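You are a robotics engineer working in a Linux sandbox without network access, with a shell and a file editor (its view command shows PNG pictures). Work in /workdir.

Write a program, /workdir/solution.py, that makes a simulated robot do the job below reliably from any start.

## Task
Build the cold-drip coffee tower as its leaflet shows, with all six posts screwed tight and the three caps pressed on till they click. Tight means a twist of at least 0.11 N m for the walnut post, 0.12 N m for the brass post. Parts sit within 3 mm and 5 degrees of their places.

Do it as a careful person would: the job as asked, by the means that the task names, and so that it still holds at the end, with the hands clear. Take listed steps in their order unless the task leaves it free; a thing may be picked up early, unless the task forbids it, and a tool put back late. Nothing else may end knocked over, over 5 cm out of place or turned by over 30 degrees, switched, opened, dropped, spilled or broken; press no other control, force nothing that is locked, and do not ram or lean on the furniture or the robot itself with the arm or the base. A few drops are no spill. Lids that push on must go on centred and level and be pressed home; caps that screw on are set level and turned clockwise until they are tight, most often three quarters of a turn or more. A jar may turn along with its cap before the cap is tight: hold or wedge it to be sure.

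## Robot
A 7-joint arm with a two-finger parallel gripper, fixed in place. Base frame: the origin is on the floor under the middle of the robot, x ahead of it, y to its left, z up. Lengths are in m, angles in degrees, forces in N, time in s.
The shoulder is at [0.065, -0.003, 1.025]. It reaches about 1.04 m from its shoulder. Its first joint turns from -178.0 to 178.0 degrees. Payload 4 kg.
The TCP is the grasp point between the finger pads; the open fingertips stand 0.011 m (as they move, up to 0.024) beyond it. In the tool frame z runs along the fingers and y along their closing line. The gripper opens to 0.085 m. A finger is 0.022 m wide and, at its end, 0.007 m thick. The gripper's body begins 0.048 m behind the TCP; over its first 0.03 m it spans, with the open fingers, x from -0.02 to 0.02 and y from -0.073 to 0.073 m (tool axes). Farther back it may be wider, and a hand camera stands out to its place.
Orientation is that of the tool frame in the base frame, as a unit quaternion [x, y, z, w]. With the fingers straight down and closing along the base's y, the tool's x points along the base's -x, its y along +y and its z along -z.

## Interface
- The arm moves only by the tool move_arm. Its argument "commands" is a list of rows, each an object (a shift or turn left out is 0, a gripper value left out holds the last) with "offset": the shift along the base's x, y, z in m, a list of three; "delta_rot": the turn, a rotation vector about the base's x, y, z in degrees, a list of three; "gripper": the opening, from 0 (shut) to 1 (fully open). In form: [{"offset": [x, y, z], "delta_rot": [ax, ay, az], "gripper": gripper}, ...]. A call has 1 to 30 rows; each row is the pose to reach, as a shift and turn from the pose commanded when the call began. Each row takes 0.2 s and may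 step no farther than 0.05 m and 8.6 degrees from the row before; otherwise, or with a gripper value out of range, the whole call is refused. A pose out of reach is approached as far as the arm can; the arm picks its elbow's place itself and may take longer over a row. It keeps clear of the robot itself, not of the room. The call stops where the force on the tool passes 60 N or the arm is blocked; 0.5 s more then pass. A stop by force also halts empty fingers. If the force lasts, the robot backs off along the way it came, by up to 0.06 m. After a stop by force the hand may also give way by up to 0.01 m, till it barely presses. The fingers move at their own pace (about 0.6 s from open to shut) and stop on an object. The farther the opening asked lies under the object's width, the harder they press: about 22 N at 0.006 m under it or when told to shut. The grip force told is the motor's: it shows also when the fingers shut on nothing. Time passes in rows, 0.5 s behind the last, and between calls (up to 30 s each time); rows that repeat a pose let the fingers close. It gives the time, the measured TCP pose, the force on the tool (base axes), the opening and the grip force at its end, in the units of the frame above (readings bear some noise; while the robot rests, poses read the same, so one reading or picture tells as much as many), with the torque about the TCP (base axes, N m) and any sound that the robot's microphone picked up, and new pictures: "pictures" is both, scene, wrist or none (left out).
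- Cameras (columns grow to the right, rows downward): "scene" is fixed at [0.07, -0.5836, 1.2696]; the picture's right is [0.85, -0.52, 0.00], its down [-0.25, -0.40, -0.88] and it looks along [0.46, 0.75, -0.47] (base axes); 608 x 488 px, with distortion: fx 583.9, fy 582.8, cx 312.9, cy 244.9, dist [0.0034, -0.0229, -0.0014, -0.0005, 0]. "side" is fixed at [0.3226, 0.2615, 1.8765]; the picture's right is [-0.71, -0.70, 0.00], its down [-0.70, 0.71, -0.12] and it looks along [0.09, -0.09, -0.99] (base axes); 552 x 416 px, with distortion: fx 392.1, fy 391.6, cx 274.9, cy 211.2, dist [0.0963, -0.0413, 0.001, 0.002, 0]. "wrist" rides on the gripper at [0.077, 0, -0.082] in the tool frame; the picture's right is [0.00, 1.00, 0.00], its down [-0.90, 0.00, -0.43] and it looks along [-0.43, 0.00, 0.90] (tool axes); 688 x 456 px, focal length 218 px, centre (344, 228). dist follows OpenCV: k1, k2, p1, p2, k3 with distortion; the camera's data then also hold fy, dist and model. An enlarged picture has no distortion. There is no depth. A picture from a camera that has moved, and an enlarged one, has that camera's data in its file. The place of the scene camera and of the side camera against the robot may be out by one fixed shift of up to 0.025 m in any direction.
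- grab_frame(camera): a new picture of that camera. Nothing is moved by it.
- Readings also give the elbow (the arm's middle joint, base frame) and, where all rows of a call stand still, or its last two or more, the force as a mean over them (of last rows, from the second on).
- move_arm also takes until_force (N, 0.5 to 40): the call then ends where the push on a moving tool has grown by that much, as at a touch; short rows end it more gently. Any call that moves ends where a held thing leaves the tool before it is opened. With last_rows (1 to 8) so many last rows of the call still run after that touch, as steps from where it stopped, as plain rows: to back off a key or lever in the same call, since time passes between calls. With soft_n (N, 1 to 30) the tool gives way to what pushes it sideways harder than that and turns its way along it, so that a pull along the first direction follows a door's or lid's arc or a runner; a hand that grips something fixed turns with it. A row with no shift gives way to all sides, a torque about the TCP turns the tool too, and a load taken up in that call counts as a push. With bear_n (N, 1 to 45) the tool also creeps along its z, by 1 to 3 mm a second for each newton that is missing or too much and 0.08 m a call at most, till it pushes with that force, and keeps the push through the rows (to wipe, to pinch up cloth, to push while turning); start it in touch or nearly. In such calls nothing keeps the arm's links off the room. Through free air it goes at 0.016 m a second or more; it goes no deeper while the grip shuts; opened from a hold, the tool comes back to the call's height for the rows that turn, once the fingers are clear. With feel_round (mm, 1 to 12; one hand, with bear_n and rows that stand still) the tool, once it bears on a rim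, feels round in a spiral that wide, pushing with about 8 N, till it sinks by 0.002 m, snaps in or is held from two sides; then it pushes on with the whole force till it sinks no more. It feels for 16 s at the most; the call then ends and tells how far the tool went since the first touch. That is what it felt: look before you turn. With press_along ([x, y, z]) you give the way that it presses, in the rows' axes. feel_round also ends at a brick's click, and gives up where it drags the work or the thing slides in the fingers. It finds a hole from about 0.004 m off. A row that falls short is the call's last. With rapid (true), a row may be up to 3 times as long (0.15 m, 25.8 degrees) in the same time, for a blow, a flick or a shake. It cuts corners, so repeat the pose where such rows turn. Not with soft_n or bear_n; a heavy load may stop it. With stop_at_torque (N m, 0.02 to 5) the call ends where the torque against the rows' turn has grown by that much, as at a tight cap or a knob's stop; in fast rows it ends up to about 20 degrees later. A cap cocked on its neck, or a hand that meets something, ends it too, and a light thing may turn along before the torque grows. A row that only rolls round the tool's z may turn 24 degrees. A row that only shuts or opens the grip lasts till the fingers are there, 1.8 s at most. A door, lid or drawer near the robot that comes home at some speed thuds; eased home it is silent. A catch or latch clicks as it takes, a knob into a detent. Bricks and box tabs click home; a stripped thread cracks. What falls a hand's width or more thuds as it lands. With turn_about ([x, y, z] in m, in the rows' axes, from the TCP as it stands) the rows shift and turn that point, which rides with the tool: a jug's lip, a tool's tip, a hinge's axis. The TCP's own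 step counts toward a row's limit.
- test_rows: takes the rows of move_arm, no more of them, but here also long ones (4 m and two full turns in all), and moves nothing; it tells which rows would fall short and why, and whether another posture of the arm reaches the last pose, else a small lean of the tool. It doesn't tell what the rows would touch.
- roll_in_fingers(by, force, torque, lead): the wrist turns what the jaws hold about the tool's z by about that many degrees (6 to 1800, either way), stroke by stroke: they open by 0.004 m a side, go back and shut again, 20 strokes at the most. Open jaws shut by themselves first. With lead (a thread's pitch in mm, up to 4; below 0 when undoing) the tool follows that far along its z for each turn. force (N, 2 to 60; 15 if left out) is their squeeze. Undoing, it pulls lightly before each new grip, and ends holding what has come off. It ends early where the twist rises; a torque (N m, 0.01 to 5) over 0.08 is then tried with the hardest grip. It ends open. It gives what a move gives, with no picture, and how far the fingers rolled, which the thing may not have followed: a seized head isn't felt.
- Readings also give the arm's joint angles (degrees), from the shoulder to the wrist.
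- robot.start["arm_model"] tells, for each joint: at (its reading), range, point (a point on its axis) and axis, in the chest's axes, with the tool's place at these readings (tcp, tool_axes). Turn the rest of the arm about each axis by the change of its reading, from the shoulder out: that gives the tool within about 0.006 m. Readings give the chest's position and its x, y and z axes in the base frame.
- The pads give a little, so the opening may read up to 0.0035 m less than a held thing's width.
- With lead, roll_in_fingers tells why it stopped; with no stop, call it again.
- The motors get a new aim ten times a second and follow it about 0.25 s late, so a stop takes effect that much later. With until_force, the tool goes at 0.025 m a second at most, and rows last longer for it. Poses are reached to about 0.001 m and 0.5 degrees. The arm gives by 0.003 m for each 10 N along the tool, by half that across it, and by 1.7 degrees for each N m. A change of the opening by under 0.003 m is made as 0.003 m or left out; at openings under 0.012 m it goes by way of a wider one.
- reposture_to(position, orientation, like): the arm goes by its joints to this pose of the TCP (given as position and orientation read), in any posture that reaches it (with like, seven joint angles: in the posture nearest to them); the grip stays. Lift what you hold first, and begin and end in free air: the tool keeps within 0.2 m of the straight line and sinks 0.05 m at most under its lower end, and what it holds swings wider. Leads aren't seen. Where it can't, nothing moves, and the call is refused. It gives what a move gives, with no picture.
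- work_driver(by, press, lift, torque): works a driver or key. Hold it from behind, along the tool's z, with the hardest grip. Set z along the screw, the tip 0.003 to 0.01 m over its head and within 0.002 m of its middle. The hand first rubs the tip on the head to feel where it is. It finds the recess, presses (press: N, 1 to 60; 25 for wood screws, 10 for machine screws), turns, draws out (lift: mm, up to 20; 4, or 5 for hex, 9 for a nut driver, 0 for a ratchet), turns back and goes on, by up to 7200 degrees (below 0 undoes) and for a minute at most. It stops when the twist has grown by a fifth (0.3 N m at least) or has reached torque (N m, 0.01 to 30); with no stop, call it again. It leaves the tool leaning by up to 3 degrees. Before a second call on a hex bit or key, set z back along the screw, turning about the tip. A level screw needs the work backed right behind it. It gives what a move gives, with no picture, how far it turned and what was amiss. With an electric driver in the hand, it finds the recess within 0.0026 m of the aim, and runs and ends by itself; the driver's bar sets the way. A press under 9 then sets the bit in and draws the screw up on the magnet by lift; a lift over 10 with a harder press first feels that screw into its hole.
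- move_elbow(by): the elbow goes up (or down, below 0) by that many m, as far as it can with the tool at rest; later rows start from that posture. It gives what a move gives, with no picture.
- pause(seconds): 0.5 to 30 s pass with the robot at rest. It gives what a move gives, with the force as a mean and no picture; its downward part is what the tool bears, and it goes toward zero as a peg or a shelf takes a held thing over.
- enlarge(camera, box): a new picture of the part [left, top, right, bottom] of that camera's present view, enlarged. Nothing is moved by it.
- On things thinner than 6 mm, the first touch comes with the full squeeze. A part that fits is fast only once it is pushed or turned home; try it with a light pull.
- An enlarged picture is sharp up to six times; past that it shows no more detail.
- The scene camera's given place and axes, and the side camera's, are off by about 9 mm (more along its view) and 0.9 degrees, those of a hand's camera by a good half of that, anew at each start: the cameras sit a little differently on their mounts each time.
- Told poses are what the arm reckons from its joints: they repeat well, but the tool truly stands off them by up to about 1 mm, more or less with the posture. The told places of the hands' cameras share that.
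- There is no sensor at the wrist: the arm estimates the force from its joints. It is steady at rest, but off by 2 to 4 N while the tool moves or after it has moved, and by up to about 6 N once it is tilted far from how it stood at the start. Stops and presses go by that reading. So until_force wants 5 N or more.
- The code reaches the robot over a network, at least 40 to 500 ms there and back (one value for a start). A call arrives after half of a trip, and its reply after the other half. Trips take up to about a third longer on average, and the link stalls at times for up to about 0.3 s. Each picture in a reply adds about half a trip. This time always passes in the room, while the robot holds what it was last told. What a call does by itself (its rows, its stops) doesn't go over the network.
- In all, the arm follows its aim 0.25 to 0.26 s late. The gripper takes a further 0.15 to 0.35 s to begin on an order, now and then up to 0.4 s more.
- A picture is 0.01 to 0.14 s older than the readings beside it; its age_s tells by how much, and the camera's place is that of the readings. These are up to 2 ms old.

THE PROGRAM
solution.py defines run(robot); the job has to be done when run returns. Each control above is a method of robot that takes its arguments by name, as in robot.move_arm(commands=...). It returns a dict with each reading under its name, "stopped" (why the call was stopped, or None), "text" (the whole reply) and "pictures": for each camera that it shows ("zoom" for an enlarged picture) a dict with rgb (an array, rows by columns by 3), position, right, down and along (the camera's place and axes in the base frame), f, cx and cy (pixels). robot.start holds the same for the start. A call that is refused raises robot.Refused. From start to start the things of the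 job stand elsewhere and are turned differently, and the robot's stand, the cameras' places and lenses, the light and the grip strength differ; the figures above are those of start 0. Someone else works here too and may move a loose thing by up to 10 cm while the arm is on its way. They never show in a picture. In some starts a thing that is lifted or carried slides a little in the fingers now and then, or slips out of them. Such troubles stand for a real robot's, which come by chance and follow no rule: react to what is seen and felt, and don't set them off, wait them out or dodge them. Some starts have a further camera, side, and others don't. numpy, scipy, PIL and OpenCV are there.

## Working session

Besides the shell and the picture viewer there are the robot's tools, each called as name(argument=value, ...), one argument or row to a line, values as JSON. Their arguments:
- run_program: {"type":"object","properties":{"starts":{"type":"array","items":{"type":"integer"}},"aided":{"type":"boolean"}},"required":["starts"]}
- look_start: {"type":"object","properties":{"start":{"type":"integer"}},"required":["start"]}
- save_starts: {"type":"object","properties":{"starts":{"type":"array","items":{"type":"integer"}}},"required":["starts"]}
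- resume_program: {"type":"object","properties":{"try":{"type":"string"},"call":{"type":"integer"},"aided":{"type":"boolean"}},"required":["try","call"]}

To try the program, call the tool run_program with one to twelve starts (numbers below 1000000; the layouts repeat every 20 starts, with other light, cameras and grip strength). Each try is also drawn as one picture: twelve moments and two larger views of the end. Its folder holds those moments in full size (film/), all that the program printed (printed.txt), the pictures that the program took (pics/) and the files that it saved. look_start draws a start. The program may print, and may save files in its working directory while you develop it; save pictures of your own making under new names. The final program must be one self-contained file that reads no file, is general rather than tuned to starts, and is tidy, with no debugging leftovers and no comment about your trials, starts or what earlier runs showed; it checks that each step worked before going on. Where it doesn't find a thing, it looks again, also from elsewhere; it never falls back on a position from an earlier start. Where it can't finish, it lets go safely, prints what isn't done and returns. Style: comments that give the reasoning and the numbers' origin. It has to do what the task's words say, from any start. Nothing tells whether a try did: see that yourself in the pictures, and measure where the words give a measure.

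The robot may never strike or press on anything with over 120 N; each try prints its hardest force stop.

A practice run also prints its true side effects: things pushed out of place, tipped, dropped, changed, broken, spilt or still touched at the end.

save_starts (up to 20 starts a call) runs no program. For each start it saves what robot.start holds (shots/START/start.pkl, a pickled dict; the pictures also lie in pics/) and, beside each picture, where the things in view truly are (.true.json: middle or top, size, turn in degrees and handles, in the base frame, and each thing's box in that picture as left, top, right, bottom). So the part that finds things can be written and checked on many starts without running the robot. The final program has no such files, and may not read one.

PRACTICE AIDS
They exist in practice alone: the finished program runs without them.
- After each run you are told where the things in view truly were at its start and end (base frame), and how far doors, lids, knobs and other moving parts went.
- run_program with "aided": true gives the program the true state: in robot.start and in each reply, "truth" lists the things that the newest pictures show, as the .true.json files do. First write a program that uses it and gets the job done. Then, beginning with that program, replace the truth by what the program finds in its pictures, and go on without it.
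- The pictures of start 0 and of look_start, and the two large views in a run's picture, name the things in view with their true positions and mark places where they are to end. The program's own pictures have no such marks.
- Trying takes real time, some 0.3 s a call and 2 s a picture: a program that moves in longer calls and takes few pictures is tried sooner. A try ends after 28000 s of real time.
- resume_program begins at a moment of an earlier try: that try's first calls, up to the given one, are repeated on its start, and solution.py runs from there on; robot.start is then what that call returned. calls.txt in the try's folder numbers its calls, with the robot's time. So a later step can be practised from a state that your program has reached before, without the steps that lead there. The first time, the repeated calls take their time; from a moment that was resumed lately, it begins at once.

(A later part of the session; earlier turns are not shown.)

```bash
cd /workdir; cat src/c_see.py
```

```text
# ---------------------------------------------------------------------------- seeing

# Each paint's log(red / green), log(green / blue) and log(green) against the table's wood, as
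# middle and half-width of the range that it takes from shadow to highlight.
WOOD_COLOUR = np.array([120.0, 84.0, 64.0])
PAINTS = {"wood": ((0.31, 0.22, 0.0), (0.11, 0.14, 0.8)),
          "brass": ((0.24, 0.68, 0.2), (0.18, 0.3, 0.9)),
          "amber": ((0.3, 0.58, 0.55), (0.15, 0.28, 0.45)),
          "blue": ((-0.37, -0.43, 0.1), (0.22, 0.22, 0.8)),
          "glass": ((-0.04, -0.04, 0.85), (0.11, 0.09, 0.5)),
          "white": ((0.04, 0.01, 1.0), (0.1, 0.11, 0.45)),
          "steel": ((0.06, 0.01, -0.1), (0.11, 0.11, 0.75)),
          "black": ((0.04, -0.02, -0.6), (0.13, 0.12, 0.75)),
          "grey": ((0.02, 0.0, 0.5), (0.1, 0.12, 0.9))}


def edge_strength(slope, colour):
    """Wood grain changes by under 4 % a pixel and the parts' edges by more, in any light."""
    contrast = (slope / (norm(colour) + 30)) ** 3
    return contrast / (contrast + 0.04 ** 3)


class Camera:
    """What has been learnt of the wrist camera: its shift and turn on the mount, in its own
    axes, and the gains that bring its colours to a common scale."""

    def __init__(self):
        self.shift, self.twist, self.gain = np.zeros(3), np.eye(3), np.ones(3)


class View:
    """One picture with its camera's pose."""

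    def __init__(self, picture, camera, hand=None):
        self.camera, self.hand, self.rgb = camera, hand, picture["rgb"]
        # The told centre counts from the pixels' corner, numpy from their middle.
        self.focal, self.centre = picture["f"], np.array([picture["cx"], picture["cy"]]) - 0.5
        told = np.column_stack([picture[k] for k in ("right", "down", "along")])
        self.told_axes = Rotation.from_matrix(told).as_matrix()
        self.told_eye = np.array(picture["position"], float)
        self.smooth = cv2.GaussianBlur(self.rgb.astype(np.float32), (0, 0), 0.8)
        self.maps = {}

    @property
    def eye(self):
        return self.told_eye + self.told_axes @ self.camera.shift

    @property
    def axes(self):
        return self.told_axes @ self.camera.twist

    def project(self, points):
        q = (points - self.eye) @ self.axes
        return self.centre + self.focal * q[..., :2] / np.maximum(q[..., 2:], 0.01)

    def rays(self, pixels):
        return unit(np.c_[(pixels - self.centre) / self.focal, np.ones(len(pixels))] @ self.axes.T)

    def inside(self, pixels, border=3):
        height, width = self.rgb.shape[:2]
        u, v = pixels[..., 0], pixels[..., 1]
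        return (u > border) & (u < width - 1 - border) & (v > border) & (v < height - 1 - border)

    def pixel_size(self, point):
        return max(0.01, (point - self.eye) @ self.axes[:, 2]) / self.focal

    def read(self, image, points, layer=...):
        """The image's values where the points show, and which of them are in the picture."""
        pixels = self.project(points)
        inside = self.inside(pixels)
        u, v = np.moveaxis((pixels + 0.5).astype(int) * inside[..., None], -1, 0)
        return image[v, u, layer], inside

    def paint_map(self, paint):
        """How like the paint each pixel is, from 0 to 1."""
        if paint not in self.maps:
            middle, half = PAINTS[paint]
            own = np.log(WOOD_COLOUR[1] + 8) + middle[2] + np.array([middle[0], 0, -middle[1]])
            logs = np.log(self.smooth * self.camera.gain + 8)
            # A burnt-out channel may be as bright as the paint would have it.
            brighter = np.maximum((logs - own).max(-1, keepdims=True), 0)
            red, green, blue = np.moveaxis(np.where(self.smooth > 245, own + brighter, logs), -1, 0)
            colour = np.dstack([red - green, green - blue, green - np.log(WOOD_COLOUR[1] + 8)])
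            self.maps[paint] = (1 / (1 + (((colour - middle) / half) ** 2).sum(-1) ** 3)).astype("f2")
        return self.maps[paint]

    def edge_map(self):
        """How strong an edge there is within a pixel or two, for eight directions of its normal."""
        if "edges" not in self.maps:
            dv, du = np.gradient(self.smooth, axis=(0, 1))
            steepest = np.hypot(norm(du), norm(dv)) + 1e-6
            layers = []
            for c, s, _ in level(np.arange(8) * 22.5).astype(np.float32):
                slope = norm(c * du + s * dv)
                layer = edge_strength(slope, self.smooth) * (slope / steepest) ** 8
                layers.append(cv2.GaussianBlur(cv2.dilate(layer, np.ones((2, 2))), (0, 0), 0.7))
            self.maps["edges"] = np.dstack(layers).astype("f2")
        return self.maps["edges"]

    def faces(self, thing, others, spacing):
        """Points on the thing's visible faces, sorted by paint."""
        points, normals, paints = thing.shape.skin(spacing)
        points, normals = thing.world(points), normals @ thing.axes.T
        seen = (normals * unit(self.eye - points)).sum(1) > 0.3
        seen[seen] = self.sees(points[seen], [thing] + [o for o in others if o is not thing])
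        return {paint: points[seen & (paints == paint)] for paint in PAINTS if paint in paints[seen]}

    def sees(self, points, blockers):
        seen = np.ones(len(points), bool)
        for blocker in blockers + ([self.hand] if self.hand else []):
            if seen.any():
                seen[seen] = ~blocker.hides(points[seen], self.eye)
        return seen

    def outline(self, thing, others, spacing):
        """The thing's visible edge points, and their normals in the picture."""
        points, tangents = [], []
        for piece in thing.pieces():
            p, t = piece.shape.outline(piece.local(self.eye), spacing)
            points.append(piece.world(p))
            tangents.append(t @ piece.axes.T)
        points, tangents = np.concatenate(points), np.concatenate(tangents)
        seen = self.sees(points, [thing] + [o for o in others if o is not thing])
        points, tangents = points[seen], tangents[seen]
        way = unit(self.project(points + 0.1 * MM * tangents) - self.project(points))
        return points, way[:, ::-1] * [1, -1]

    def edges(self, points, normals, reach):
        """Offsets (pixels) and strengths (0 to 1) of the edges met along each normal."""
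        steps = np.arange(-np.ceil(reach) - 1, np.ceil(reach) + 1.1, 0.5)
        line = self.project(points)[:, None] + steps[:, None] * normals[:, None]
        sideways = normals[:, None, ::-1] * [1, -1]
        colours = sum(cv2.remap(self.smooth, (line + k * sideways).astype(np.float32), None,
                                cv2.INTER_LINEAR, borderMode=cv2.BORDER_REPLICATE)
                      for k in (-1.5, 0, 1.5)) / 3
        slope = norm(colours[:, 2:] - colours[:, :-2])
        before, here, after = slope[:, :-2], slope[:, 1:-1], slope[:, 2:]
        offsets = steps[2:-2] + 0.25 * (before - after) / np.minimum(before - 2 * here + after, -1e-6)
        peaks = (here > before) & (here >= after) & self.inside(line[:, 2:-2])
        return np.where(peaks, offsets, 0), peaks * edge_strength(here, colours[:, 2:-2])


def freedom(shift, tilt=0.0, yaw=0.0, axes=np.eye(3)):
    """How far a fit may be expected to move a thing: shifts (mm) along the axes, turns about
    the first two and about the third.  The columns are twists of one standard deviation."""
    spread = np.r_[np.ones(3) * shift * MM, np.radians(np.r_[np.ones(2) * tilt, yaw])]
    return np.kron(np.eye(2), axes) * spread


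def fit(views, free, others=(), start=3.0, calibrate=False):
    """Move things, given as {thing: freedom}, till their outlines lie on the pictures' edges.

    Each outline point is drawn to the edges within a window that narrows from `start` (mm) to
    a pixel.  With `calibrate` the camera's mount is adjusted too.  Sizes count as 2 % unsure, or
    a tenth of a millimetre of blur would be read as a millimetre of distance."""
    others = list(free) + [o for o in others if o not in free]
    sizes = slice(6 * len(free), 7 * len(free))
    count = 7 * len(free) + 6
    mount = freedom(5, 0.6, 0.6) * calibrate                # as the robot's description tells
    total, window = np.zeros(count), start * MM
    for window in list(window / 1.6 ** np.arange(np.log(start / 0.3) / np.log(1.6))) + [0.3 * MM] * 2:
        terms = []
        for view in views:
            for i, (thing, give) in enumerate(free.items()):
                pixel = view.pixel_size(thing.middle)
                points, normals = view.outline(thing, others, max(3 * pixel, thing.shape.size / 60))
                if not len(points):
                    continue
                width = max(0.8, window / pixel)
                # How many pixels a point moves along its normal for each m that it moves in space.
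                q = (points - view.eye) @ view.axes
                rate = np.c_[normals, -(normals * q[:, :2]).sum(1) / q[:, 2]] * view.focal / q[:, 2:]
                world = rate @ view.axes.T
                rows = np.zeros((len(points), count))
                rows[:, 6 * i:6 * i + 6] = np.c_[world, np.cross(points - thing.middle, world)] @ give
                rows[:, sizes.start + i] = 0.02 * (world * (points - thing.middle)).sum(1) * (not calibrate)
                rows[:, -6:] = -np.c_[rate, np.cross(q, rate)] @ mount
                terms.append((rows, *view.edges(points, normals, 2.5 * width), width))
        step = np.zeros(count)
        for _ in range(6):
            matrix, vector = np.eye(count), -total
            for rows, offsets, strengths, width in terms:
                pull = strengths * np.exp(-0.5 * ((offsets - (rows @ step)[:, None]) / width) ** 2)
                aim = (pull * offsets).sum(1) / (pull.sum(1) + 1e-9)
                # Neighbours err alike, so a point counts as if it were two windows unsure.
                weight = pull.sum(1) / (pull.sum(1) + 0.3) / (2 * width) ** 2
                matrix = matrix + rows.T @ (rows * weight[:, None])
                vector = vector + rows.T @ (weight * aim)
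            step = np.linalg.solve(matrix, vector)
        step[sizes] = 0
        total += step
        for i, (thing, give) in enumerate(free.items()):
            twist = give @ step[6 * i:6 * i + 6]
            thing.move(twist[:3], np.degrees(twist[3:]))
        if calibrate:
            camera, twist = views[0].camera, mount @ step[-6:]
            camera.shift = camera.shift + camera.twist @ twist[:3]
            camera.twist = camera.twist @ turn(np.degrees(twist[3:]))


def edge_match(views, thing, others=()):
    """The share of the thing's visible outline that lies on edges."""
    matches = [np.zeros(0)]
    for view in views:
        pixel = view.pixel_size(thing.middle)
        points, normals = view.outline(thing, list(others), 3 * pixel)
        if len(points):
            width = max(0.8, 0.4 * MM / pixel)
            offsets, strengths = view.edges(points, normals, 2 * width)
            best = (strengths * np.exp(-0.5 * (offsets / width) ** 2)).max(1)
            matches.append(best[view.inside(view.project(points))])
    matches = np.concatenate(matches)
    return matches.sum() / (len(matches) + 5)


def blend(shares):
    """One figure for a thing's several paints; the paint that agrees least counts most."""
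    return (np.mean(shares, 0) + np.min(shares, 0)) / 2


def paint_match(views, thing, others=()):
    """How well the thing's faces have their paints."""
    likeness = {}
    for view in views:
        for paint, points in view.faces(thing, others, thing.shape.size / 25).items():
            values, inside = view.read(view.paint_map(paint), points)
            likeness.setdefault(paint, []).extend(values[inside].astype(float))
    return blend([np.mean(values) for values in likeness.values() if len(values) >= 5] or [0])


def match(views, thing, others=()):
    """How well a thing explains the pictures, from 0 to 1."""
    return edge_match(views, thing, others) * np.sqrt(paint_match(views, thing, others))


def scan(views, model, spots):
    """A rough match of the model when it is shifted by each of many spots.

    Within a tile of 8 cm a thing looks much the same, so one template serves for a tile.  Only a
    spot's three best views count, since something may stand in the way in the others."""
    scores = np.zeros((len(views), len(spots)))
    tile_of = np.unique(np.floor(spots / 0.08) @ [1, 1e2, 1e4], return_inverse=True)[1]
    for tile, (row, view) in itertools.product(range(tile_of.max() + 1), enumerate(views)):
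        index = np.flatnonzero(tile_of == tile)
        centre = spots[index].mean(0)
        thing = model.shifted(centre)
        if not view.inside(view.project(thing.middle), -20):
            continue
        shifts, shares = spots[index, None] - centre, [np.zeros(len(index))]
        for paint, points in view.faces(thing, [], model.shape.size / 8).items():
            values, inside = view.read(view.paint_map(paint), points[::1 + len(points) // 8] + shifts)
            shares.append((values * inside).sum(1, float) / (inside.sum(1) + 0.1))
        paint = blend(shares[1:] or shares) * view.inside(view.project(thing.middle + shifts[:, 0]))
        likely = paint > 0.45
        if likely.any():
            points, normals = view.outline(thing, [], model.shape.size / 16)
            layers = np.round(np.degrees(np.arctan2(*normals.T[::-1])) / 22.5).astype(int) % 8
            values, inside = view.read(view.edge_map(), points + shifts[likely], layers)
            edges = (values * inside).sum(1, float) / (inside.sum(1) + 5)
            scores[row, index[likely]] = edges * np.sqrt(paint[likely])
    return np.sort(scores, 0)[-3:].mean(0)


def overlaps(thing, others):
    """Whether the thing reaches well into one of the others, so that both cannot be true."""
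    core = thing.middle + 0.6 * (thing.world(thing.shape.skin(thing.shape.size / 6)[0]) - thing.middle)
    return any((other.distance(core) < 0).mean() > 0.15 for other in others
               if norm(other.middle - thing.middle) < (other.shape.size + thing.shape.size) / 2)


def resting_poses(shape, spot, tilts):
    """The shape over a spot at each tilt, in steps of heading that move its ends by 8 mm or less."""
    count = max(8, int(np.pi * shape.height / 0.016))
    return [Thing.resting(shape, spot, tilt, heading) for tilt in tilts
            for heading in (np.arange(count) * 360 / count if tilt % 180 else [0])]


def settle(views, thing, others):
    """Fit a roughly placed thing; the result is its match, lessened where one view alone shows it."""
    near = [view for view in views if view.inside(view.project(thing.middle))]
    if thing.shape.trio:
        fit(near, {thing: freedom(4)}, others, start=4)
        rest = [other for other in others if other is not thing]
        thing.axes = max((thing.rolled(yaw) for yaw in range(-60, 60, 3)),
                         key=lambda trial: edge_match(near, trial, rest)).axes
    fit(near, {thing: freedom(4, 6, 3, thing.axes)}, others, start=4)
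    return match(near, thing, others) * (1 if len(near) >= min(2, len(views)) else 0.6)


def search(views, shape, count, spots, others, tilts=(0,)):
    """Up to `count` things of a shape that rest on one of the spots, best first, as pairs of
    match and thing."""
    rough = []
    for model in resting_poses(shape, np.zeros(3), tilts):
        scores = scan(views, model, spots)
        for _ in range(4 * count + 6):
            best = scores.argmax()
            rough.append((scores[best], model.shifted(spots[best])))
            scores[norm((spots - spots[best])[:, :2]) < shape.radius] = 0
    rough = (thing for score, thing in sorted(rough, key=lambda pair: -pair[0])
             if score > 0.08 and not overlaps(thing, others))
    fine = [(settle(views, thing, others), thing)
            for thing in itertools.islice(rough, 2 * count + 5 * len(tilts) - 3)]
    found = []
    for score, thing in sorted(fine, key=lambda pair: -pair[0]):
        if len(found) < count and not overlaps(thing, list(others) + [t for _, t in found]):
            found.append((score, thing))
    return found


def find_board(views, table):
    """Points that cover the leaflet's board, which the hand has to keep off.

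    Its print is the only rich pattern over the table, so the features that two views share
    at some height lie on one plane, the board's."""
    sift, points = cv2.SIFT_create(), [np.zeros((0, 3))]
    features = [sift.detectAndCompute(cv2.cvtColor(view.rgb, cv2.COLOR_RGB2GRAY), None) for view in views]
    for (one, (keys1, looks1)), (two, (keys2, looks2)) in itertools.combinations(zip(views, features), 2):
        pairs = [best for best, second in cv2.BFMatcher().knnMatch(looks1, looks2, 2)
                 if best.distance < 0.7 * second.distance] if min(len(keys1), len(keys2)) > 1 else []
        if pairs:
            a = one.rays(np.array([keys1[m.queryIdx].pt for m in pairs]))
            b = two.rays(np.array([keys2[m.trainIdx].pt for m in pairs]))
            across, apart = np.cross(a, b), two.eye - one.eye
            crossing = one.eye + a * ((np.cross(apart, b) * across).sum(1) / norm(across) ** 2)[:, None]
            points.append(crossing[(np.abs(unit(across) @ apart) < 2 * MM) & (norm(across) > 0.1)])
    points = np.concatenate(points)
    points = points[(points[:, 2] > table + 0.035) & (points[:, 2] < table + 0.35) & (norm(points[:, :2]) < 1.2)]
    on_board, dice = np.zeros(len(points), bool), np.random.default_rng(0)
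    for _ in range(500 if len(points) > 20 else 0):
        a, b, c = dice.choice(points, 3, replace=False)
        normal = unit(np.cross(b - a, c - a))
        if 0.01 < abs(normal[2]) < 0.8:
            on_board = max(on_board, np.abs((points - a) @ normal) < 4 * MM, key=np.sum)
    if on_board.sum() < 20:
        return np.zeros((0, 3))
    centre = points[on_board].mean(0)
    normal = np.linalg.svd(points[on_board] - centre, full_matrices=False)[2][2]
    along = unit(np.cross(normal, UP))
    rise = np.cross(along, normal) / np.cross(along, normal)[2]
    # The print leaves a margin of up to 6 cm, and the board stands 0.27 m high.
    left, right = np.percentile((points[on_board] - centre) @ along, [2, 98]) + [-0.06, 0.06]
    return np.array([centre + s * along + (z - centre[2]) * rise for s in np.arange(left, right, 0.008)
                     for z in np.arange(table, table + 0.27, 0.008)])
```

```bash
cd /workdir; cat src/d_arm.py src/e_plan.py
```

```text
# ---------------------------------------------------------------------------- the arm

# From the robot's arm model: the shoulder, the lengths from shoulder to elbow, wrist and TCP, and
# the reach to the wrist with the elbow still bent by 20 degrees.
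SHOULDER = np.array([0.06, 0.0, 1.025])
UPPER_ARM, FOREARM, HAND = 0.4208, 0.3143, 0.3095
REACH = 0.724
FULL_OPENING = 0.085


class Dropped(Trouble):
    """The held thing has left the fingers."""


def fingertip(opening):
    """How far the fingertips stand beyond the TCP: they swing on links of 57 mm."""
    return 0.011 + 0.057 * (np.sqrt(1 - ((opening / 2 - 0.0051) / 0.057) ** 2) - 0.755)


def forearm_axes(wrist):
    """The forearm's axes with the elbow up; z points to the wrist and y is level."""
    way = wrist - SHOULDER
    span = np.clip(norm(way), 0.2, UPPER_ARM + FOREARM)
    droop = np.arccos(np.clip((span ** 2 + FOREARM ** 2 - UPPER_ARM ** 2) / (2 * span * FOREARM), -1, 1))
    from_upright = np.degrees(np.arctan2(norm(way[:2]), way[2]) + droop)
    return turn(UP * heading_of(way)) @ turn([0, from_upright, 0])


class Pose:
    """A pose of the tool."""

    def __init__(self, tcp, axes):
        self.tcp, self.axes = np.array(tcp, float), np.array(axes)

    @classmethod
    def pointing(cls, tcp, heading, lean=0):
        """Fingers down with the camera towards the heading; they lean that way by `lean`."""
        return cls(tcp, turn(UP * heading) @ turn([0, -lean, 0]) @ np.diag([1, -1, -1]))

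    @classmethod
    def of_posture(cls, posture):
        bend = Rotation.from_euler("ZYZ", posture[3:] + [0, 0, 180], degrees=True).as_matrix()
        axes = forearm_axes(posture[:3]) @ bend
        return cls(posture[:3] + HAND * axes[:, 2], axes)

    @property
    def way(self):
        return self.axes[:, 2]

    @property
    def wrist(self):
        return self.tcp - HAND * self.way

    def posture(self):
        """The wrist's place and its three joint angles, each 0 in the middle of its range."""
        m = forearm_axes(self.wrist).T @ self.axes
        angles = np.arctan2([m[1, 2], norm(m[:2, 2]), -m[2, 1]], [m[0, 2], m[2, 2], m[2, 0]])
        return np.r_[self.wrist, np.degrees(angles)]

    def reachable(self):
        """The wrist's joints end at 178, 120 and 175 degrees.  The arm is singular with the wrist
        straight or over the shoulder."""
        if norm(self.wrist - SHOULDER) > REACH or norm((self.wrist - SHOULDER) * FLAT) < 0.27:
            return False
        swivel, bend, roll = self.posture()[3:]
        return abs(swivel) < 110 and 20 < bend < 113 and abs(roll) < 155

    def within_reach(self):
        """The pose, leaning outwards as little as it takes to be reached."""
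        pose, side = self, np.cross(unit((self.tcp - SHOULDER) * FLAT), UP)
        for lean in range(1, 60):
            if norm(pose.wrist - SHOULDER) <= REACH and pose.posture()[4] < 113:
                break
            pose = Pose(self.tcp, turn(side * lean) @ self.axes)
        return pose

    def shifted(self, shift):
        return Pose(self.tcp + shift, self.axes)

    def turned(self, rotation, about):
        return Pose(about + turn(rotation) @ (self.tcp - about), turn(rotation) @ self.axes)

    def local(self, points):
        return (points - self.tcp) @ self.axes

    def holding(self, thing):
        """The thing in the tool's frame."""
        return Thing(thing.shape, self.local(thing.foot), self.axes.T @ thing.axes)

    def carrying(self, held):
        """A thing, given in the tool's frame, in the room."""
        return Thing(held.shape, self.tcp + self.axes @ held.foot, self.axes @ held.axes)

    @classmethod
    def putting(cls, held, goal):
        """The pose that brings a thing, given in the tool's frame, to the goal."""
        axes = goal.axes @ held.axes.T
        return cls(goal.foot - axes @ held.foot, axes)


@functools.cache
def hand_boxes(opening):
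    """Middles and half sizes of boxes that hold the hand, the fingers' four first.  They were
    measured in pictures of the hand, in mm along the tool's axes."""
    h, t = opening / 2 / MM, fingertip(opening) / MM
    finger = [(-11, 11, h, h + 6.5, t - 38, t), (-8, 8, h, h + 13.5, t - 42, t - 6),
              (-20, 20, h, h + 31, t - 62, t - 38), (-17, 17, h + 10, h / 2 + 52, -68, t - 58)]
    boxes = [box for x0, x1, y0, y1, z0, z1 in finger
             for box in ((x0, x1, y0, y1, z0, z1), (x0, x1, -y1, -y0, z0, z1))]
    boxes += [(-20, 20, -30, 30, -62, -50), (-20, 20, -69, 69, -102, -62),      # palm, knuckles
              (-56, 38, -22, 22, -150, -83), (-30, 30, -38, 38, -150, -100),    # body
              (38, 80, -45, 45, -185, -130), (58, 100, -24, 24, -130, -78)]     # cameras
    boxes = np.reshape(boxes, (-1, 3, 2)) * MM
    return boxes.mean(2), np.diff(boxes)[..., 0] / 2


class Hand:
    """The hand at a pose, as something that hides things and must not touch them."""

    def __init__(self, pose, opening):
        self.pose = pose
        self.middles, self.halves = hand_boxes(round(opening, 3))

    def hides(self, points, eye):
        start = self.pose.local(points)[:, None]
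        ray = self.pose.local(eye) - start + 1e-9
        middles, halves = self.middles[:10], self.halves[:10]       # the rest is behind the camera
        ends = (middles - start) / ray + np.abs(halves / ray) * np.reshape([-1, 1], (2, 1, 1, 1))
        return (np.maximum(ends[0].max(-1), 0) < np.minimum(ends[1].min(-1), 1)).any(1)

    def gaps(self, points, floor):
        """How far the fingers are from the points, and the rest of the arm from them and the floor."""
        q = self.pose.local(points)
        q = q[(np.abs(q - [0.02, 0, -0.07]) < [0.11, 0.1, 0.14]).all(1)]
        boxes = norm(np.maximum(np.abs(q[:, None] - self.middles) - self.halves, 0)).min(0, initial=0.03)
        lowest = self.pose.tcp[2] + self.middles @ self.pose.axes[2] - self.halves @ np.abs(self.pose.axes[2])
        gaps = list(np.minimum(boxes, lowest - floor)[4:])
        wrist = self.pose.wrist
        for end in (self.pose.tcp - 0.15 * self.pose.way, wrist - FOREARM * forearm_axes(wrist)[:, 2]):
            q = points[points[:, 2] > min(end[2], wrist[2]) - 0.08] - wrist
            q = q - np.clip(q @ (end - wrist) / norm(end - wrist) ** 2, 0, 1)[:, None] * (end - wrist)
            gaps.append(min(norm(q).min(initial=1), min(end[2], wrist[2]) - floor) - 0.048)
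        return boxes[:4].min(), min(gaps)


def straight(start, end, step=0.04):
    """Poses along a straight line, within a row's limits of 50 mm and 8.6 degrees."""
    rotation = turn_of(end.axes @ start.axes.T)
    count = int(max(norm(end.tcp - start.tcp) / step, norm(rotation) / 8.3)) + 1
    return [Pose(start.tcp + (end.tcp - start.tcp) * share, turn(rotation * share) @ start.axes)
            for share in np.arange(1, count + 1) / count]


def sweep(first, last):
    """Poses between two postures.  All are within reach and range if the two ends are."""
    for count in itertools.count(int(np.abs(last - first)[3:].max() / 10) + 1):
        poses = [Pose.of_posture(posture) for posture in np.linspace(first, last, count + 1)]
        if all(norm(b.tcp - a.tcp) < 0.04 and norm(turn_of(b.axes @ a.axes.T)) < 8.2
               for a, b in zip(poses, poses[1:])):
            return poses[1:]


def column(pose, height):
    """Poses from one pose straight up to a height, leaning outwards where the reach ends."""
    rise = max(0, height - pose.tcp[2])
    return [pose.shifted(UP * up).within_reach() for up in np.linspace(0, rise, int(np.ceil(rise / 0.03)) + 1)]


class Arm:
    """The robot's controls, with the pose that was last commanded, from which all rows count."""

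    def __init__(self, robot):
        self.robot, self.state = robot, robot.start
        self.aim, self.readings, self.snaps = self.pose, 1, 0
        self.wide = robot.start["pictures"]["wrist"]
        self.lens = self.pose.local(self.wide["position"])
        self.lens_axes = np.array([self.wide[k] for k in ("right", "down", "along")]) @ self.pose.axes

    @property
    def pose(self):
        return Pose(self.state["position"], Rotation.from_quat(self.state["orientation"]).as_matrix())

    @property
    def opening(self):
        return self.state["width"]

    def call(self, control, **arguments):
        """Use a control; the result tells why it stopped, if it did."""
        try:
            self.state = getattr(self.robot, control)(**arguments)
        except self.robot.Refused as refusal:
            raise Trouble(f"{control} was refused: {refusal}") from None
        stopped = self.state["stopped"]
        self.snaps += "snap" in str(self.state.get("heard"))
        if stopped or control != "move_arm":
            self.aim, self.readings = self.pose, 0
        if stopped and "left the tool" in stopped:
            raise Dropped("the part slipped out of the fingers")
        return stopped

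    def follow(self, poses, opening=None, **options):
        """Go through the poses; the result tells why the arm stopped short, if it did."""
        for first in range(0, len(poses), 30):
            batch = poses[first:first + 30]
            rows = [{"offset": (pose.tcp - self.aim.tcp).tolist(),
                     "delta_rot": turn_of(pose.axes @ self.aim.axes.T).tolist()} for pose in batch]
            if opening is not None:
                rows[0]["gripper"] = float(np.clip(opening / FULL_OPENING, 0, 1))
            self.aim = batch[-1]
            stopped = self.call("move_arm", commands=rows, **options)
            if stopped:
                return stopped
            if "bear_n" not in options and norm(self.pose.tcp - self.aim.tcp) > 8 * MM:
                self.aim, self.readings = self.pose, 0
                raise Trouble("the arm fell short of its aim")
        return None

    def glide(self, poses, opening=None):
        """Go through poses in free air.  The arm comes to rest up to 0.5 mm off its command, by
        chance, so the mean of the misses since the last stop tells the command itself."""
        rows = [row for start, end in zip([self.aim] + poses, poses) for row in straight(start, end)]
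        stopped = self.follow(rows, opening)
        if stopped:
            raise Trouble(f"the arm was stopped on its way: {stopped}")
        miss, twist = self.pose.tcp - self.aim.tcp, turn_of(self.pose.axes @ self.aim.axes.T)
        self.readings = 1 if norm(miss) > 3 * MM else min(self.readings + 1, 6)
        self.aim = Pose(self.aim.tcp + miss / self.readings, turn(twist / self.readings) @ self.aim.axes)

    def grip(self, opening):
        self.follow([self.aim], opening)

    def touch(self, poses, force):
        """Go through the poses, but only till something pushes back; tells whether it did."""
        return bool(self.follow(straight(self.aim, poses[0]) + poses[1:], until_force=force))

    def posture(self, pose):
        """The posture of a pose near the present one; the last joint's reading settles the roll."""
        posture = pose.posture()
        roll = -self.state["joint angles"][6]
        posture[5] = roll + wrap(posture[5] - roll)
        return posture

    def reposture(self, pose):
        """Go to a pose by the joints, with the elbow up."""
        wrist, (swivel, bend, roll) = pose.wrist, pose.posture()[3:]
        elbow = wrist - FOREARM * forearm_axes(wrist)[:, 2]
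        joints = [heading_of(wrist - SHOULDER), angle_between(UP, elbow - SHOULDER), 0,
                  angle_between(elbow - SHOULDER, wrist - elbow), -swivel, bend, -roll]
        if self.call("reposture_to", position=pose.tcp.tolist(), like=[float(j) for j in joints],
                     orientation=Rotation.from_matrix(pose.axes).as_quat().tolist()):
            raise Trouble("the arm was stopped while it changed its posture")

    def raise_elbow(self):
        """Turning the tool swings the elbow out sideways; the plans count on it being up."""
        for _ in range(4):
            side = np.cross(unit((self.pose.wrist - SHOULDER) * FLAT), UP)
            if abs((self.state["elbow"] - SHOULDER) @ side) > 0.06:
                self.call("move_elbow", by=0.2)

    def picture(self, box, camera):
        reply = self.robot.enlarge(camera="wrist", box=[int(edge) for edge in box])
        return View(reply["pictures"]["zoom"], camera, Hand(self.pose, self.opening))

    def close_up(self, points, camera):
        """A picture enlarged as far as it still holds the points, six times at most."""
        q = (self.pose.local(points) - self.lens) @ self.lens_axes.T
        size = np.array(self.wide["rgb"].shape[1::-1])
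        pixels = [self.wide["cx"], self.wide["cy"]] + self.wide["f"] * q[:, :2] / np.maximum(q[:, 2:], 0.02)
        low, high = np.clip([pixels.min(0), pixels.max(0)], 0, size)
        half = size / 2 * np.clip(((high - low + 24) / size).max(), 1 / 6, 1)
        centre = np.clip((low + high) / 2, half, size - half)
        return self.picture(np.r_[centre - half, centre + half], camera)


# ---------------------------------------------------------------------------- planning

TABLE = 0.75                # nominal; the true height is measured
TRAY, RAILS = 8 * MM, 8 * MM    # the trays' thickness, and the shelves' supports on them
CLEAR = 22 * MM             # kept on the way, so that a part that slides in the fingers hits nothing
HOVER = 25 * MM             # the clearance at which a way ends
PAD_HALF_WIDTH, PAD_LENGTH = 11 * MM, 38 * MM


class Grip:
    """How a part is held, in mm: its width there, the stretch of its axis where the pads can bear,
    how far over its foot they must stay to build it in, and how far off its axis they close."""

    def __init__(self, width, band, low, offset=0):
        self.width, self.band, self.low = width * MM, np.arange(*band) * MM, low * MM
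        self.opening = self.width + 14 * MM
        self.offset = offset * MM * level(60)           # midway between two of a shelf's holes


# Tall parts are held high enough for the hand to pass over the studs of the posts around them.
# A shelf is wider than the hand opens, so one finger goes into its big hole.
GRIPS = {BEAKER: Grip(58, (0, 70), 38), LID: Grip(58, (7, 17), 8),
         WALNUT_POST: Grip(23.4, (0, 108), 78), SHELF: Grip(53.2, (0, 10), -5, 50.2),
         CUP: Grip(49.8, (29, 70), 44), SCREEN: Grip(11.8, (4, 82), 68),
         BRASS_POST: Grip(17.3, (0, 105), 76), CAP: Grip(18.7, (0, 14), 3),
         JAR: Grip(55.8, (44, 95), 66), JAR_LID: Grip(16, (18, 31), 19)}


class Seat:
    """A place for a part, at an offset from the thing that takes it.  The part goes in by `entry`,
    but stops `rest` short of home till it is screwed or pressed."""

    def __init__(self, shape, on, offset=(0, 0, 0), entry=0.0, rest=0.0):
        self.shape, self.on, self.offset, self.entry, self.rest = shape, on, np.array(offset), entry, rest
        self.on_table = on.shape is shape

    @property
    def goal(self):
        return Thing(self.shape, self.on.world(self.offset), self.on.axes)

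    def holds(self, thing):
        """Whether the thing sits here, by the task's measure of 3 mm and 5 degrees."""
        miss = thing.middle - self.goal.middle
        miss[2] -= np.clip(miss[2], 0, self.rest)
        return thing.shape is self.shape and norm(miss) < 3 * MM and thing.tilt < 5


def rolls(thing):
    """The turns about its own axis that leave a thing as it is and the fingers closing level."""
    if thing.shape.trio:
        return [0, 120, 240]
    if 30 < thing.tilt < 150:
        return [heading_of(thing.axes[2]), heading_of(thing.axes[2]) + 180]
    return range(0, 360, 15)


def hold(shape, heading, lean, height, floors):
    """A part in the tool's frame, and how many mm of it the pads bear on.

    The pads cross the axis at `height`, 12 mm from their tips, unless they must back away from
    one of the floors; these are given as (upward direction, level) in the part's frame."""
    grip, tip = GRIPS[shape], fingertip(GRIPS[shape].width)
    pose = Pose.pointing(grip.offset + UP * height, heading, lean)
    pose = pose.shifted((12 * MM - tip) * pose.way)
    for up, floor in floors * 2:
        x, y, z = up @ pose.axes
        lowest = up @ pose.tcp + z * tip - abs(x) * PAD_HALF_WIDTH - abs(y) * grip.opening / 2
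        pose = pose.shifted(pose.axes @ [x, 0, z] / (x * x + z * z) * max(0, floor - lowest))
    x, _, z = pose.local(grip.offset + grip.band[:, None] * UP).T
    bearing = (np.abs(x) < PAD_HALF_WIDTH) & (z < tip) & (z > tip - PAD_LENGTH)
    return pose.holding(Thing(shape, np.zeros(3))), bearing.sum()


def backed(pose, held):
    """The pose drawn back along the fingers till their tips are clear of the part."""
    depth = fingertip(GRIPS[held.shape].opening) - held.skin()[:, 2].min()
    return pose.shifted(-pose.way * max(depth + HOVER, 0.045))


def lean_cost(pose):
    return (angle_between(pose.way, -UP) / 20) ** 2


class Room:
    """What is known of the table and the things on it, and the ways among them."""

    def __init__(self):
        self.table, self.board, self.loose, self.tower = TABLE, np.zeros((0, 3)), [], Tower()
        self.misses = []            # the poses of grasps that failed

    def things(self):
        return self.loose + self.tower.parts

    def obstacles(self, but=None):
        return np.concatenate([self.board] + [thing.skin() for thing in self.things() if thing is not but])

    def spots(self):
        """Where a part may rest: within reach on the table, a tray or its rails, or on the tower."""
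        grid = np.stack(np.meshgrid(np.arange(0.3, 0.95, 0.004), np.arange(-0.4, 0.8, 0.004), 0), -1)
        grid = grid[norm(grid - SHOULDER * FLAT) < 0.92]
        layers = [grid + UP * (self.table + height) for height in (0, TRAY, TRAY + RAILS)]
        for part in self.tower.parts:
            if part.shape in (BASE, SHELF):
                over = norm(grid - part.foot * FLAT) < part.shape.radius
                layers.append(grid[over] + UP * (part.foot[2] + part.shape.profile[-2, 1]))
        return np.concatenate(layers)

    def support(self, thing):
        """The spot under a thing's middle that is nearest to its lowest point."""
        spots, lowest = self.spots(), thing.middle * FLAT + UP * thing.bottom
        return thing.middle * FLAT + UP * spots[norm(spots - lowest).argmin(), 2]

    def gap(self, pose, opening, points, held=None):
        """How near the arm, and what it holds, come to the points or the trays."""
        gap = min(Hand(pose, opening).gaps(points, self.table + TRAY))
        if held:
            thing = pose.carrying(held)
            near = points[norm(points - thing.middle) < thing.shape.size / 2 + HOVER]
            gap = min(gap, thing.distance(near).min(initial=1), thing.bottom - self.table - TRAY)
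        return gap

    def route(self, start, end, opening, held, posture):
        """Up, across and down, as low as is clear: what slips out then falls least."""
        points = self.obstacles()
        for height in np.arange(max(start.tcp[2], end.tcp[2], self.table + 0.07), self.table + 0.6, 0.02):
            up, down = column(start, height), column(end, height)[::-1]
            across = sweep(posture(up[-1]), down[0].posture())
            if all(self.gap(pose, opening, points, held) > CLEAR for pose in up[-1:] + across):
                # The arm lags by a row, so it waits one at each corner.
                return up + up[-1:] + across + down
        raise Trouble("there is no clear way for the arm")

    def column_gaps(self, poses, opening, points):
        """The least gaps of the fingers and of the rest at the poses and over the first and last."""
        top = points[:, 2].max(where=norm((points - poses[0].tcp) * FLAT) < 0.2, initial=0) + HOVER
        least = np.ones(2)
        for pose in poses + column(poses[0], top)[1:] + column(poses[-1], top)[1:]:
            least = np.minimum(least, Hand(pose, opening).gaps(points, self.table + TRAY))
            if least.min() < MM:
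                break
        return least

    def station_cost(self, pose, held, rise, points):
        """What speaks against gripping or letting go at a pose, from which the part goes up by `rise`."""
        back = backed(pose, held)
        if not (lean_cost(pose) < 10 and pose.reachable() and pose.shifted(UP * rise).reachable()
                and back.within_reach().reachable()):
            return np.inf
        way = [pose] + [step.within_reach() for step in straight(pose, back, 0.025)]
        fingers, rest = self.column_gaps(way, GRIPS[held.shape].opening, points)
        if fingers < 1.5 * MM or rest < 4 * MM:
            return np.inf
        swivel, _, roll = pose.posture()[3:]
        return (lean_cost(pose) + (swivel / 90) ** 2 + (roll / 120) ** 2
                + (4 * MM / fingers) ** 2 + (10 * MM / rest) ** 2)

    def placing(self, held, seat, points):
        """The cost and the roll of the best way to put a held part into a seat."""
        return min((self.station_cost(Pose.putting(held, seat.goal.rolled(roll)), held,
                                      seat.entry + 5 * MM, points), roll) for roll in rolls(seat.goal))

    def picks(self, thing, seat):
        """The ways to take a thing so that it can stand as the seat has it, the plainest first:
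        each is a cost so far, the thing's roll and the thing in the tool's frame."""
        shape, grip, goal = thing.shape, GRIPS[thing.shape], seat.goal
        floor = thing.bottom + 2 * MM
        if shape is SHELF and thing.bottom > self.table + TRAY + RAILS / 2:
            floor -= RAILS
        own, ways = Thing(shape, np.zeros(3)), []
        for lean, heading in itertools.product(range(-156, 157, 6), (-30, 150) if shape.trio else (0,)):
            for roll in rolls(thing):
                rolled = thing.rolled(roll)
                axes = Pose.pointing(np.zeros(3), heading, lean).axes
                ups = [up for up in (goal.rolled(r).axes[2] for r in rolls(goal)[:2]) if up @ axes[:, 2] < -0.45]
                if ups and rolled.axes[2] @ axes[:, 2] < -0.45:         # the fingers point downwards
                    floors = [(rolled.axes[2], floor - thing.foot[2]),
                              (ups[0], goal.bottom - goal.foot[2] + MM if seat.on_table else grip.low)]
                    # Held by its middle, a part that is turned over does not swing in the fingers.
                    height = grip.band.mean() if seat.on_table else grip.low
                    held, bearing = hold(shape, heading, lean, height, floors)
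                    if bearing >= 4:
                        ways.append((15 / bearing, roll, held))
        return sorted(ways, key=lambda way: way[0] + lean_cost(Pose.putting(way[2], thing.rolled(way[1]))))

    def plan(self, thing, seats):
        """How to bring a thing to the first of the seats that can be served, or None.

        The result is the thing's roll, the thing in the tool's frame, the seat and the roll there."""
        around, others = self.obstacles(), self.obstacles(but=thing)
        picks = self.picks(thing, seats[0]) if seats else []

        @functools.cache
        def picking(index):
            _, roll, held = picks[index]
            pose, width = Pose.putting(held, thing.rolled(roll)), GRIPS[thing.shape].width
            fingers, rest = Hand(pose, width + 3 * MM).gaps(thing.skin(), 0)
            if fingers < 0.3 * MM or rest < 2 * MM:     # closed, it would bear on the wrong place
                return np.inf
            missed = sum(norm(miss.tcp - pose.tcp) < 0.03 and abs(miss.axes[:, 1] @ pose.axes[:, 1]) > 0.8
                         and angle_between(miss.way, pose.way) < 25 for miss in self.misses)
            return self.station_cost(pose, held, 15 * MM, around) + 20 * missed

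        for seat in seats:
            least, best, placings = np.inf, None, {}
            for index, (cost, roll, held) in enumerate(picks):
                if cost + lean_cost(Pose.putting(held, thing.rolled(roll))) > least:
                    break
                if cost + picking(index) < least:
                    key = tuple(np.round(np.r_[held.foot / MM, held.axes.ravel() * 50]))
                    if key not in placings:
                        placings[key] = self.placing(held, seat, others)
                    total = cost + picking(index) + placings[key][0]
                    if total < least:
                        least, best = total, (roll, held, seat, placings[key][1])
            if best:
                return best
        return None

    def viewpoints(self, thing, lens):
        """Two poses from which the camera sees a thing closely, from sides well apart."""
        points, others = self.obstacles(), [other for other in self.things() if other is not thing]
        outward = heading_of(thing.middle - SHOULDER)
        for rise in np.arange(0.05, 0.4, 0.06) + thing.shape.size / 2:
            options = []
            for spin in (60, -60, 30, -30, 90, -90, 0, 130, -130):
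                pose = Pose.pointing(thing.middle + UP * rise, outward + spin).within_reach()
                eye = pose.tcp + pose.axes @ lens
                if (pose.reachable() and self.column_gaps([pose], FULL_OPENING, points).min() > 10 * MM
                        and not any(other.hides(thing.middle[None], eye)[0] for other in others)):
                    options.append((pose, eye))
            for (one, eye1), (two, eye2) in itertools.combinations(options, 2):
                if norm(eye1 - eye2) > 0.1:
                    return one, two
        raise Trouble(f"the camera cannot get at the {thing.shape.name}")

    def bare_spots(self, views, shape):
        """Spots of bare table with room for a part and the fingers, the handiest first."""
        spots = self.spots()
        spots = spots[spots[:, 2] == self.table][::23]
        ring = np.concatenate([share * level(np.arange(0, 360, 20)) for share in (0.3, 0.65, 1)])
        discs = spots[:, None] + ring * (shape.size / 2 + 0.035)
        wood, seen = np.zeros((2, *discs.shape[:2]))
        for view in views:
            values, inside = view.read(view.paint_map("wood"), discs)
            wood, seen = wood + values * inside, seen + inside
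        # The table's edge or a tray would show as a few points that are not wood in any view.
        spots = spots[np.sort(wood / (seen + 0.1), 1)[:, 1] > 0.25]
        points, chosen = self.obstacles()[::10], []
        border = cv2.convexHull(spots[:, :2].astype(np.float32))

        def room_at(spot):
            return norm((points - spot) * FLAT).min()

        def cost(spot):             # far from things and from the edge, and where the arm is nimble
            inside = cv2.pointPolygonTest(border, spot[:2], True)
            return 0.1 / room_at(spot) + 0.04 / (inside + 0.02) + abs(norm((spot - SHOULDER) * FLAT) - 0.55) / 0.12

        for spot in sorted((spot for spot in spots if room_at(spot) > shape.size / 2 + 0.03), key=cost):
            if all(norm(spot - other) > 0.05 for other in chosen):
                chosen.append(spot)
        return chosen[:8]
```

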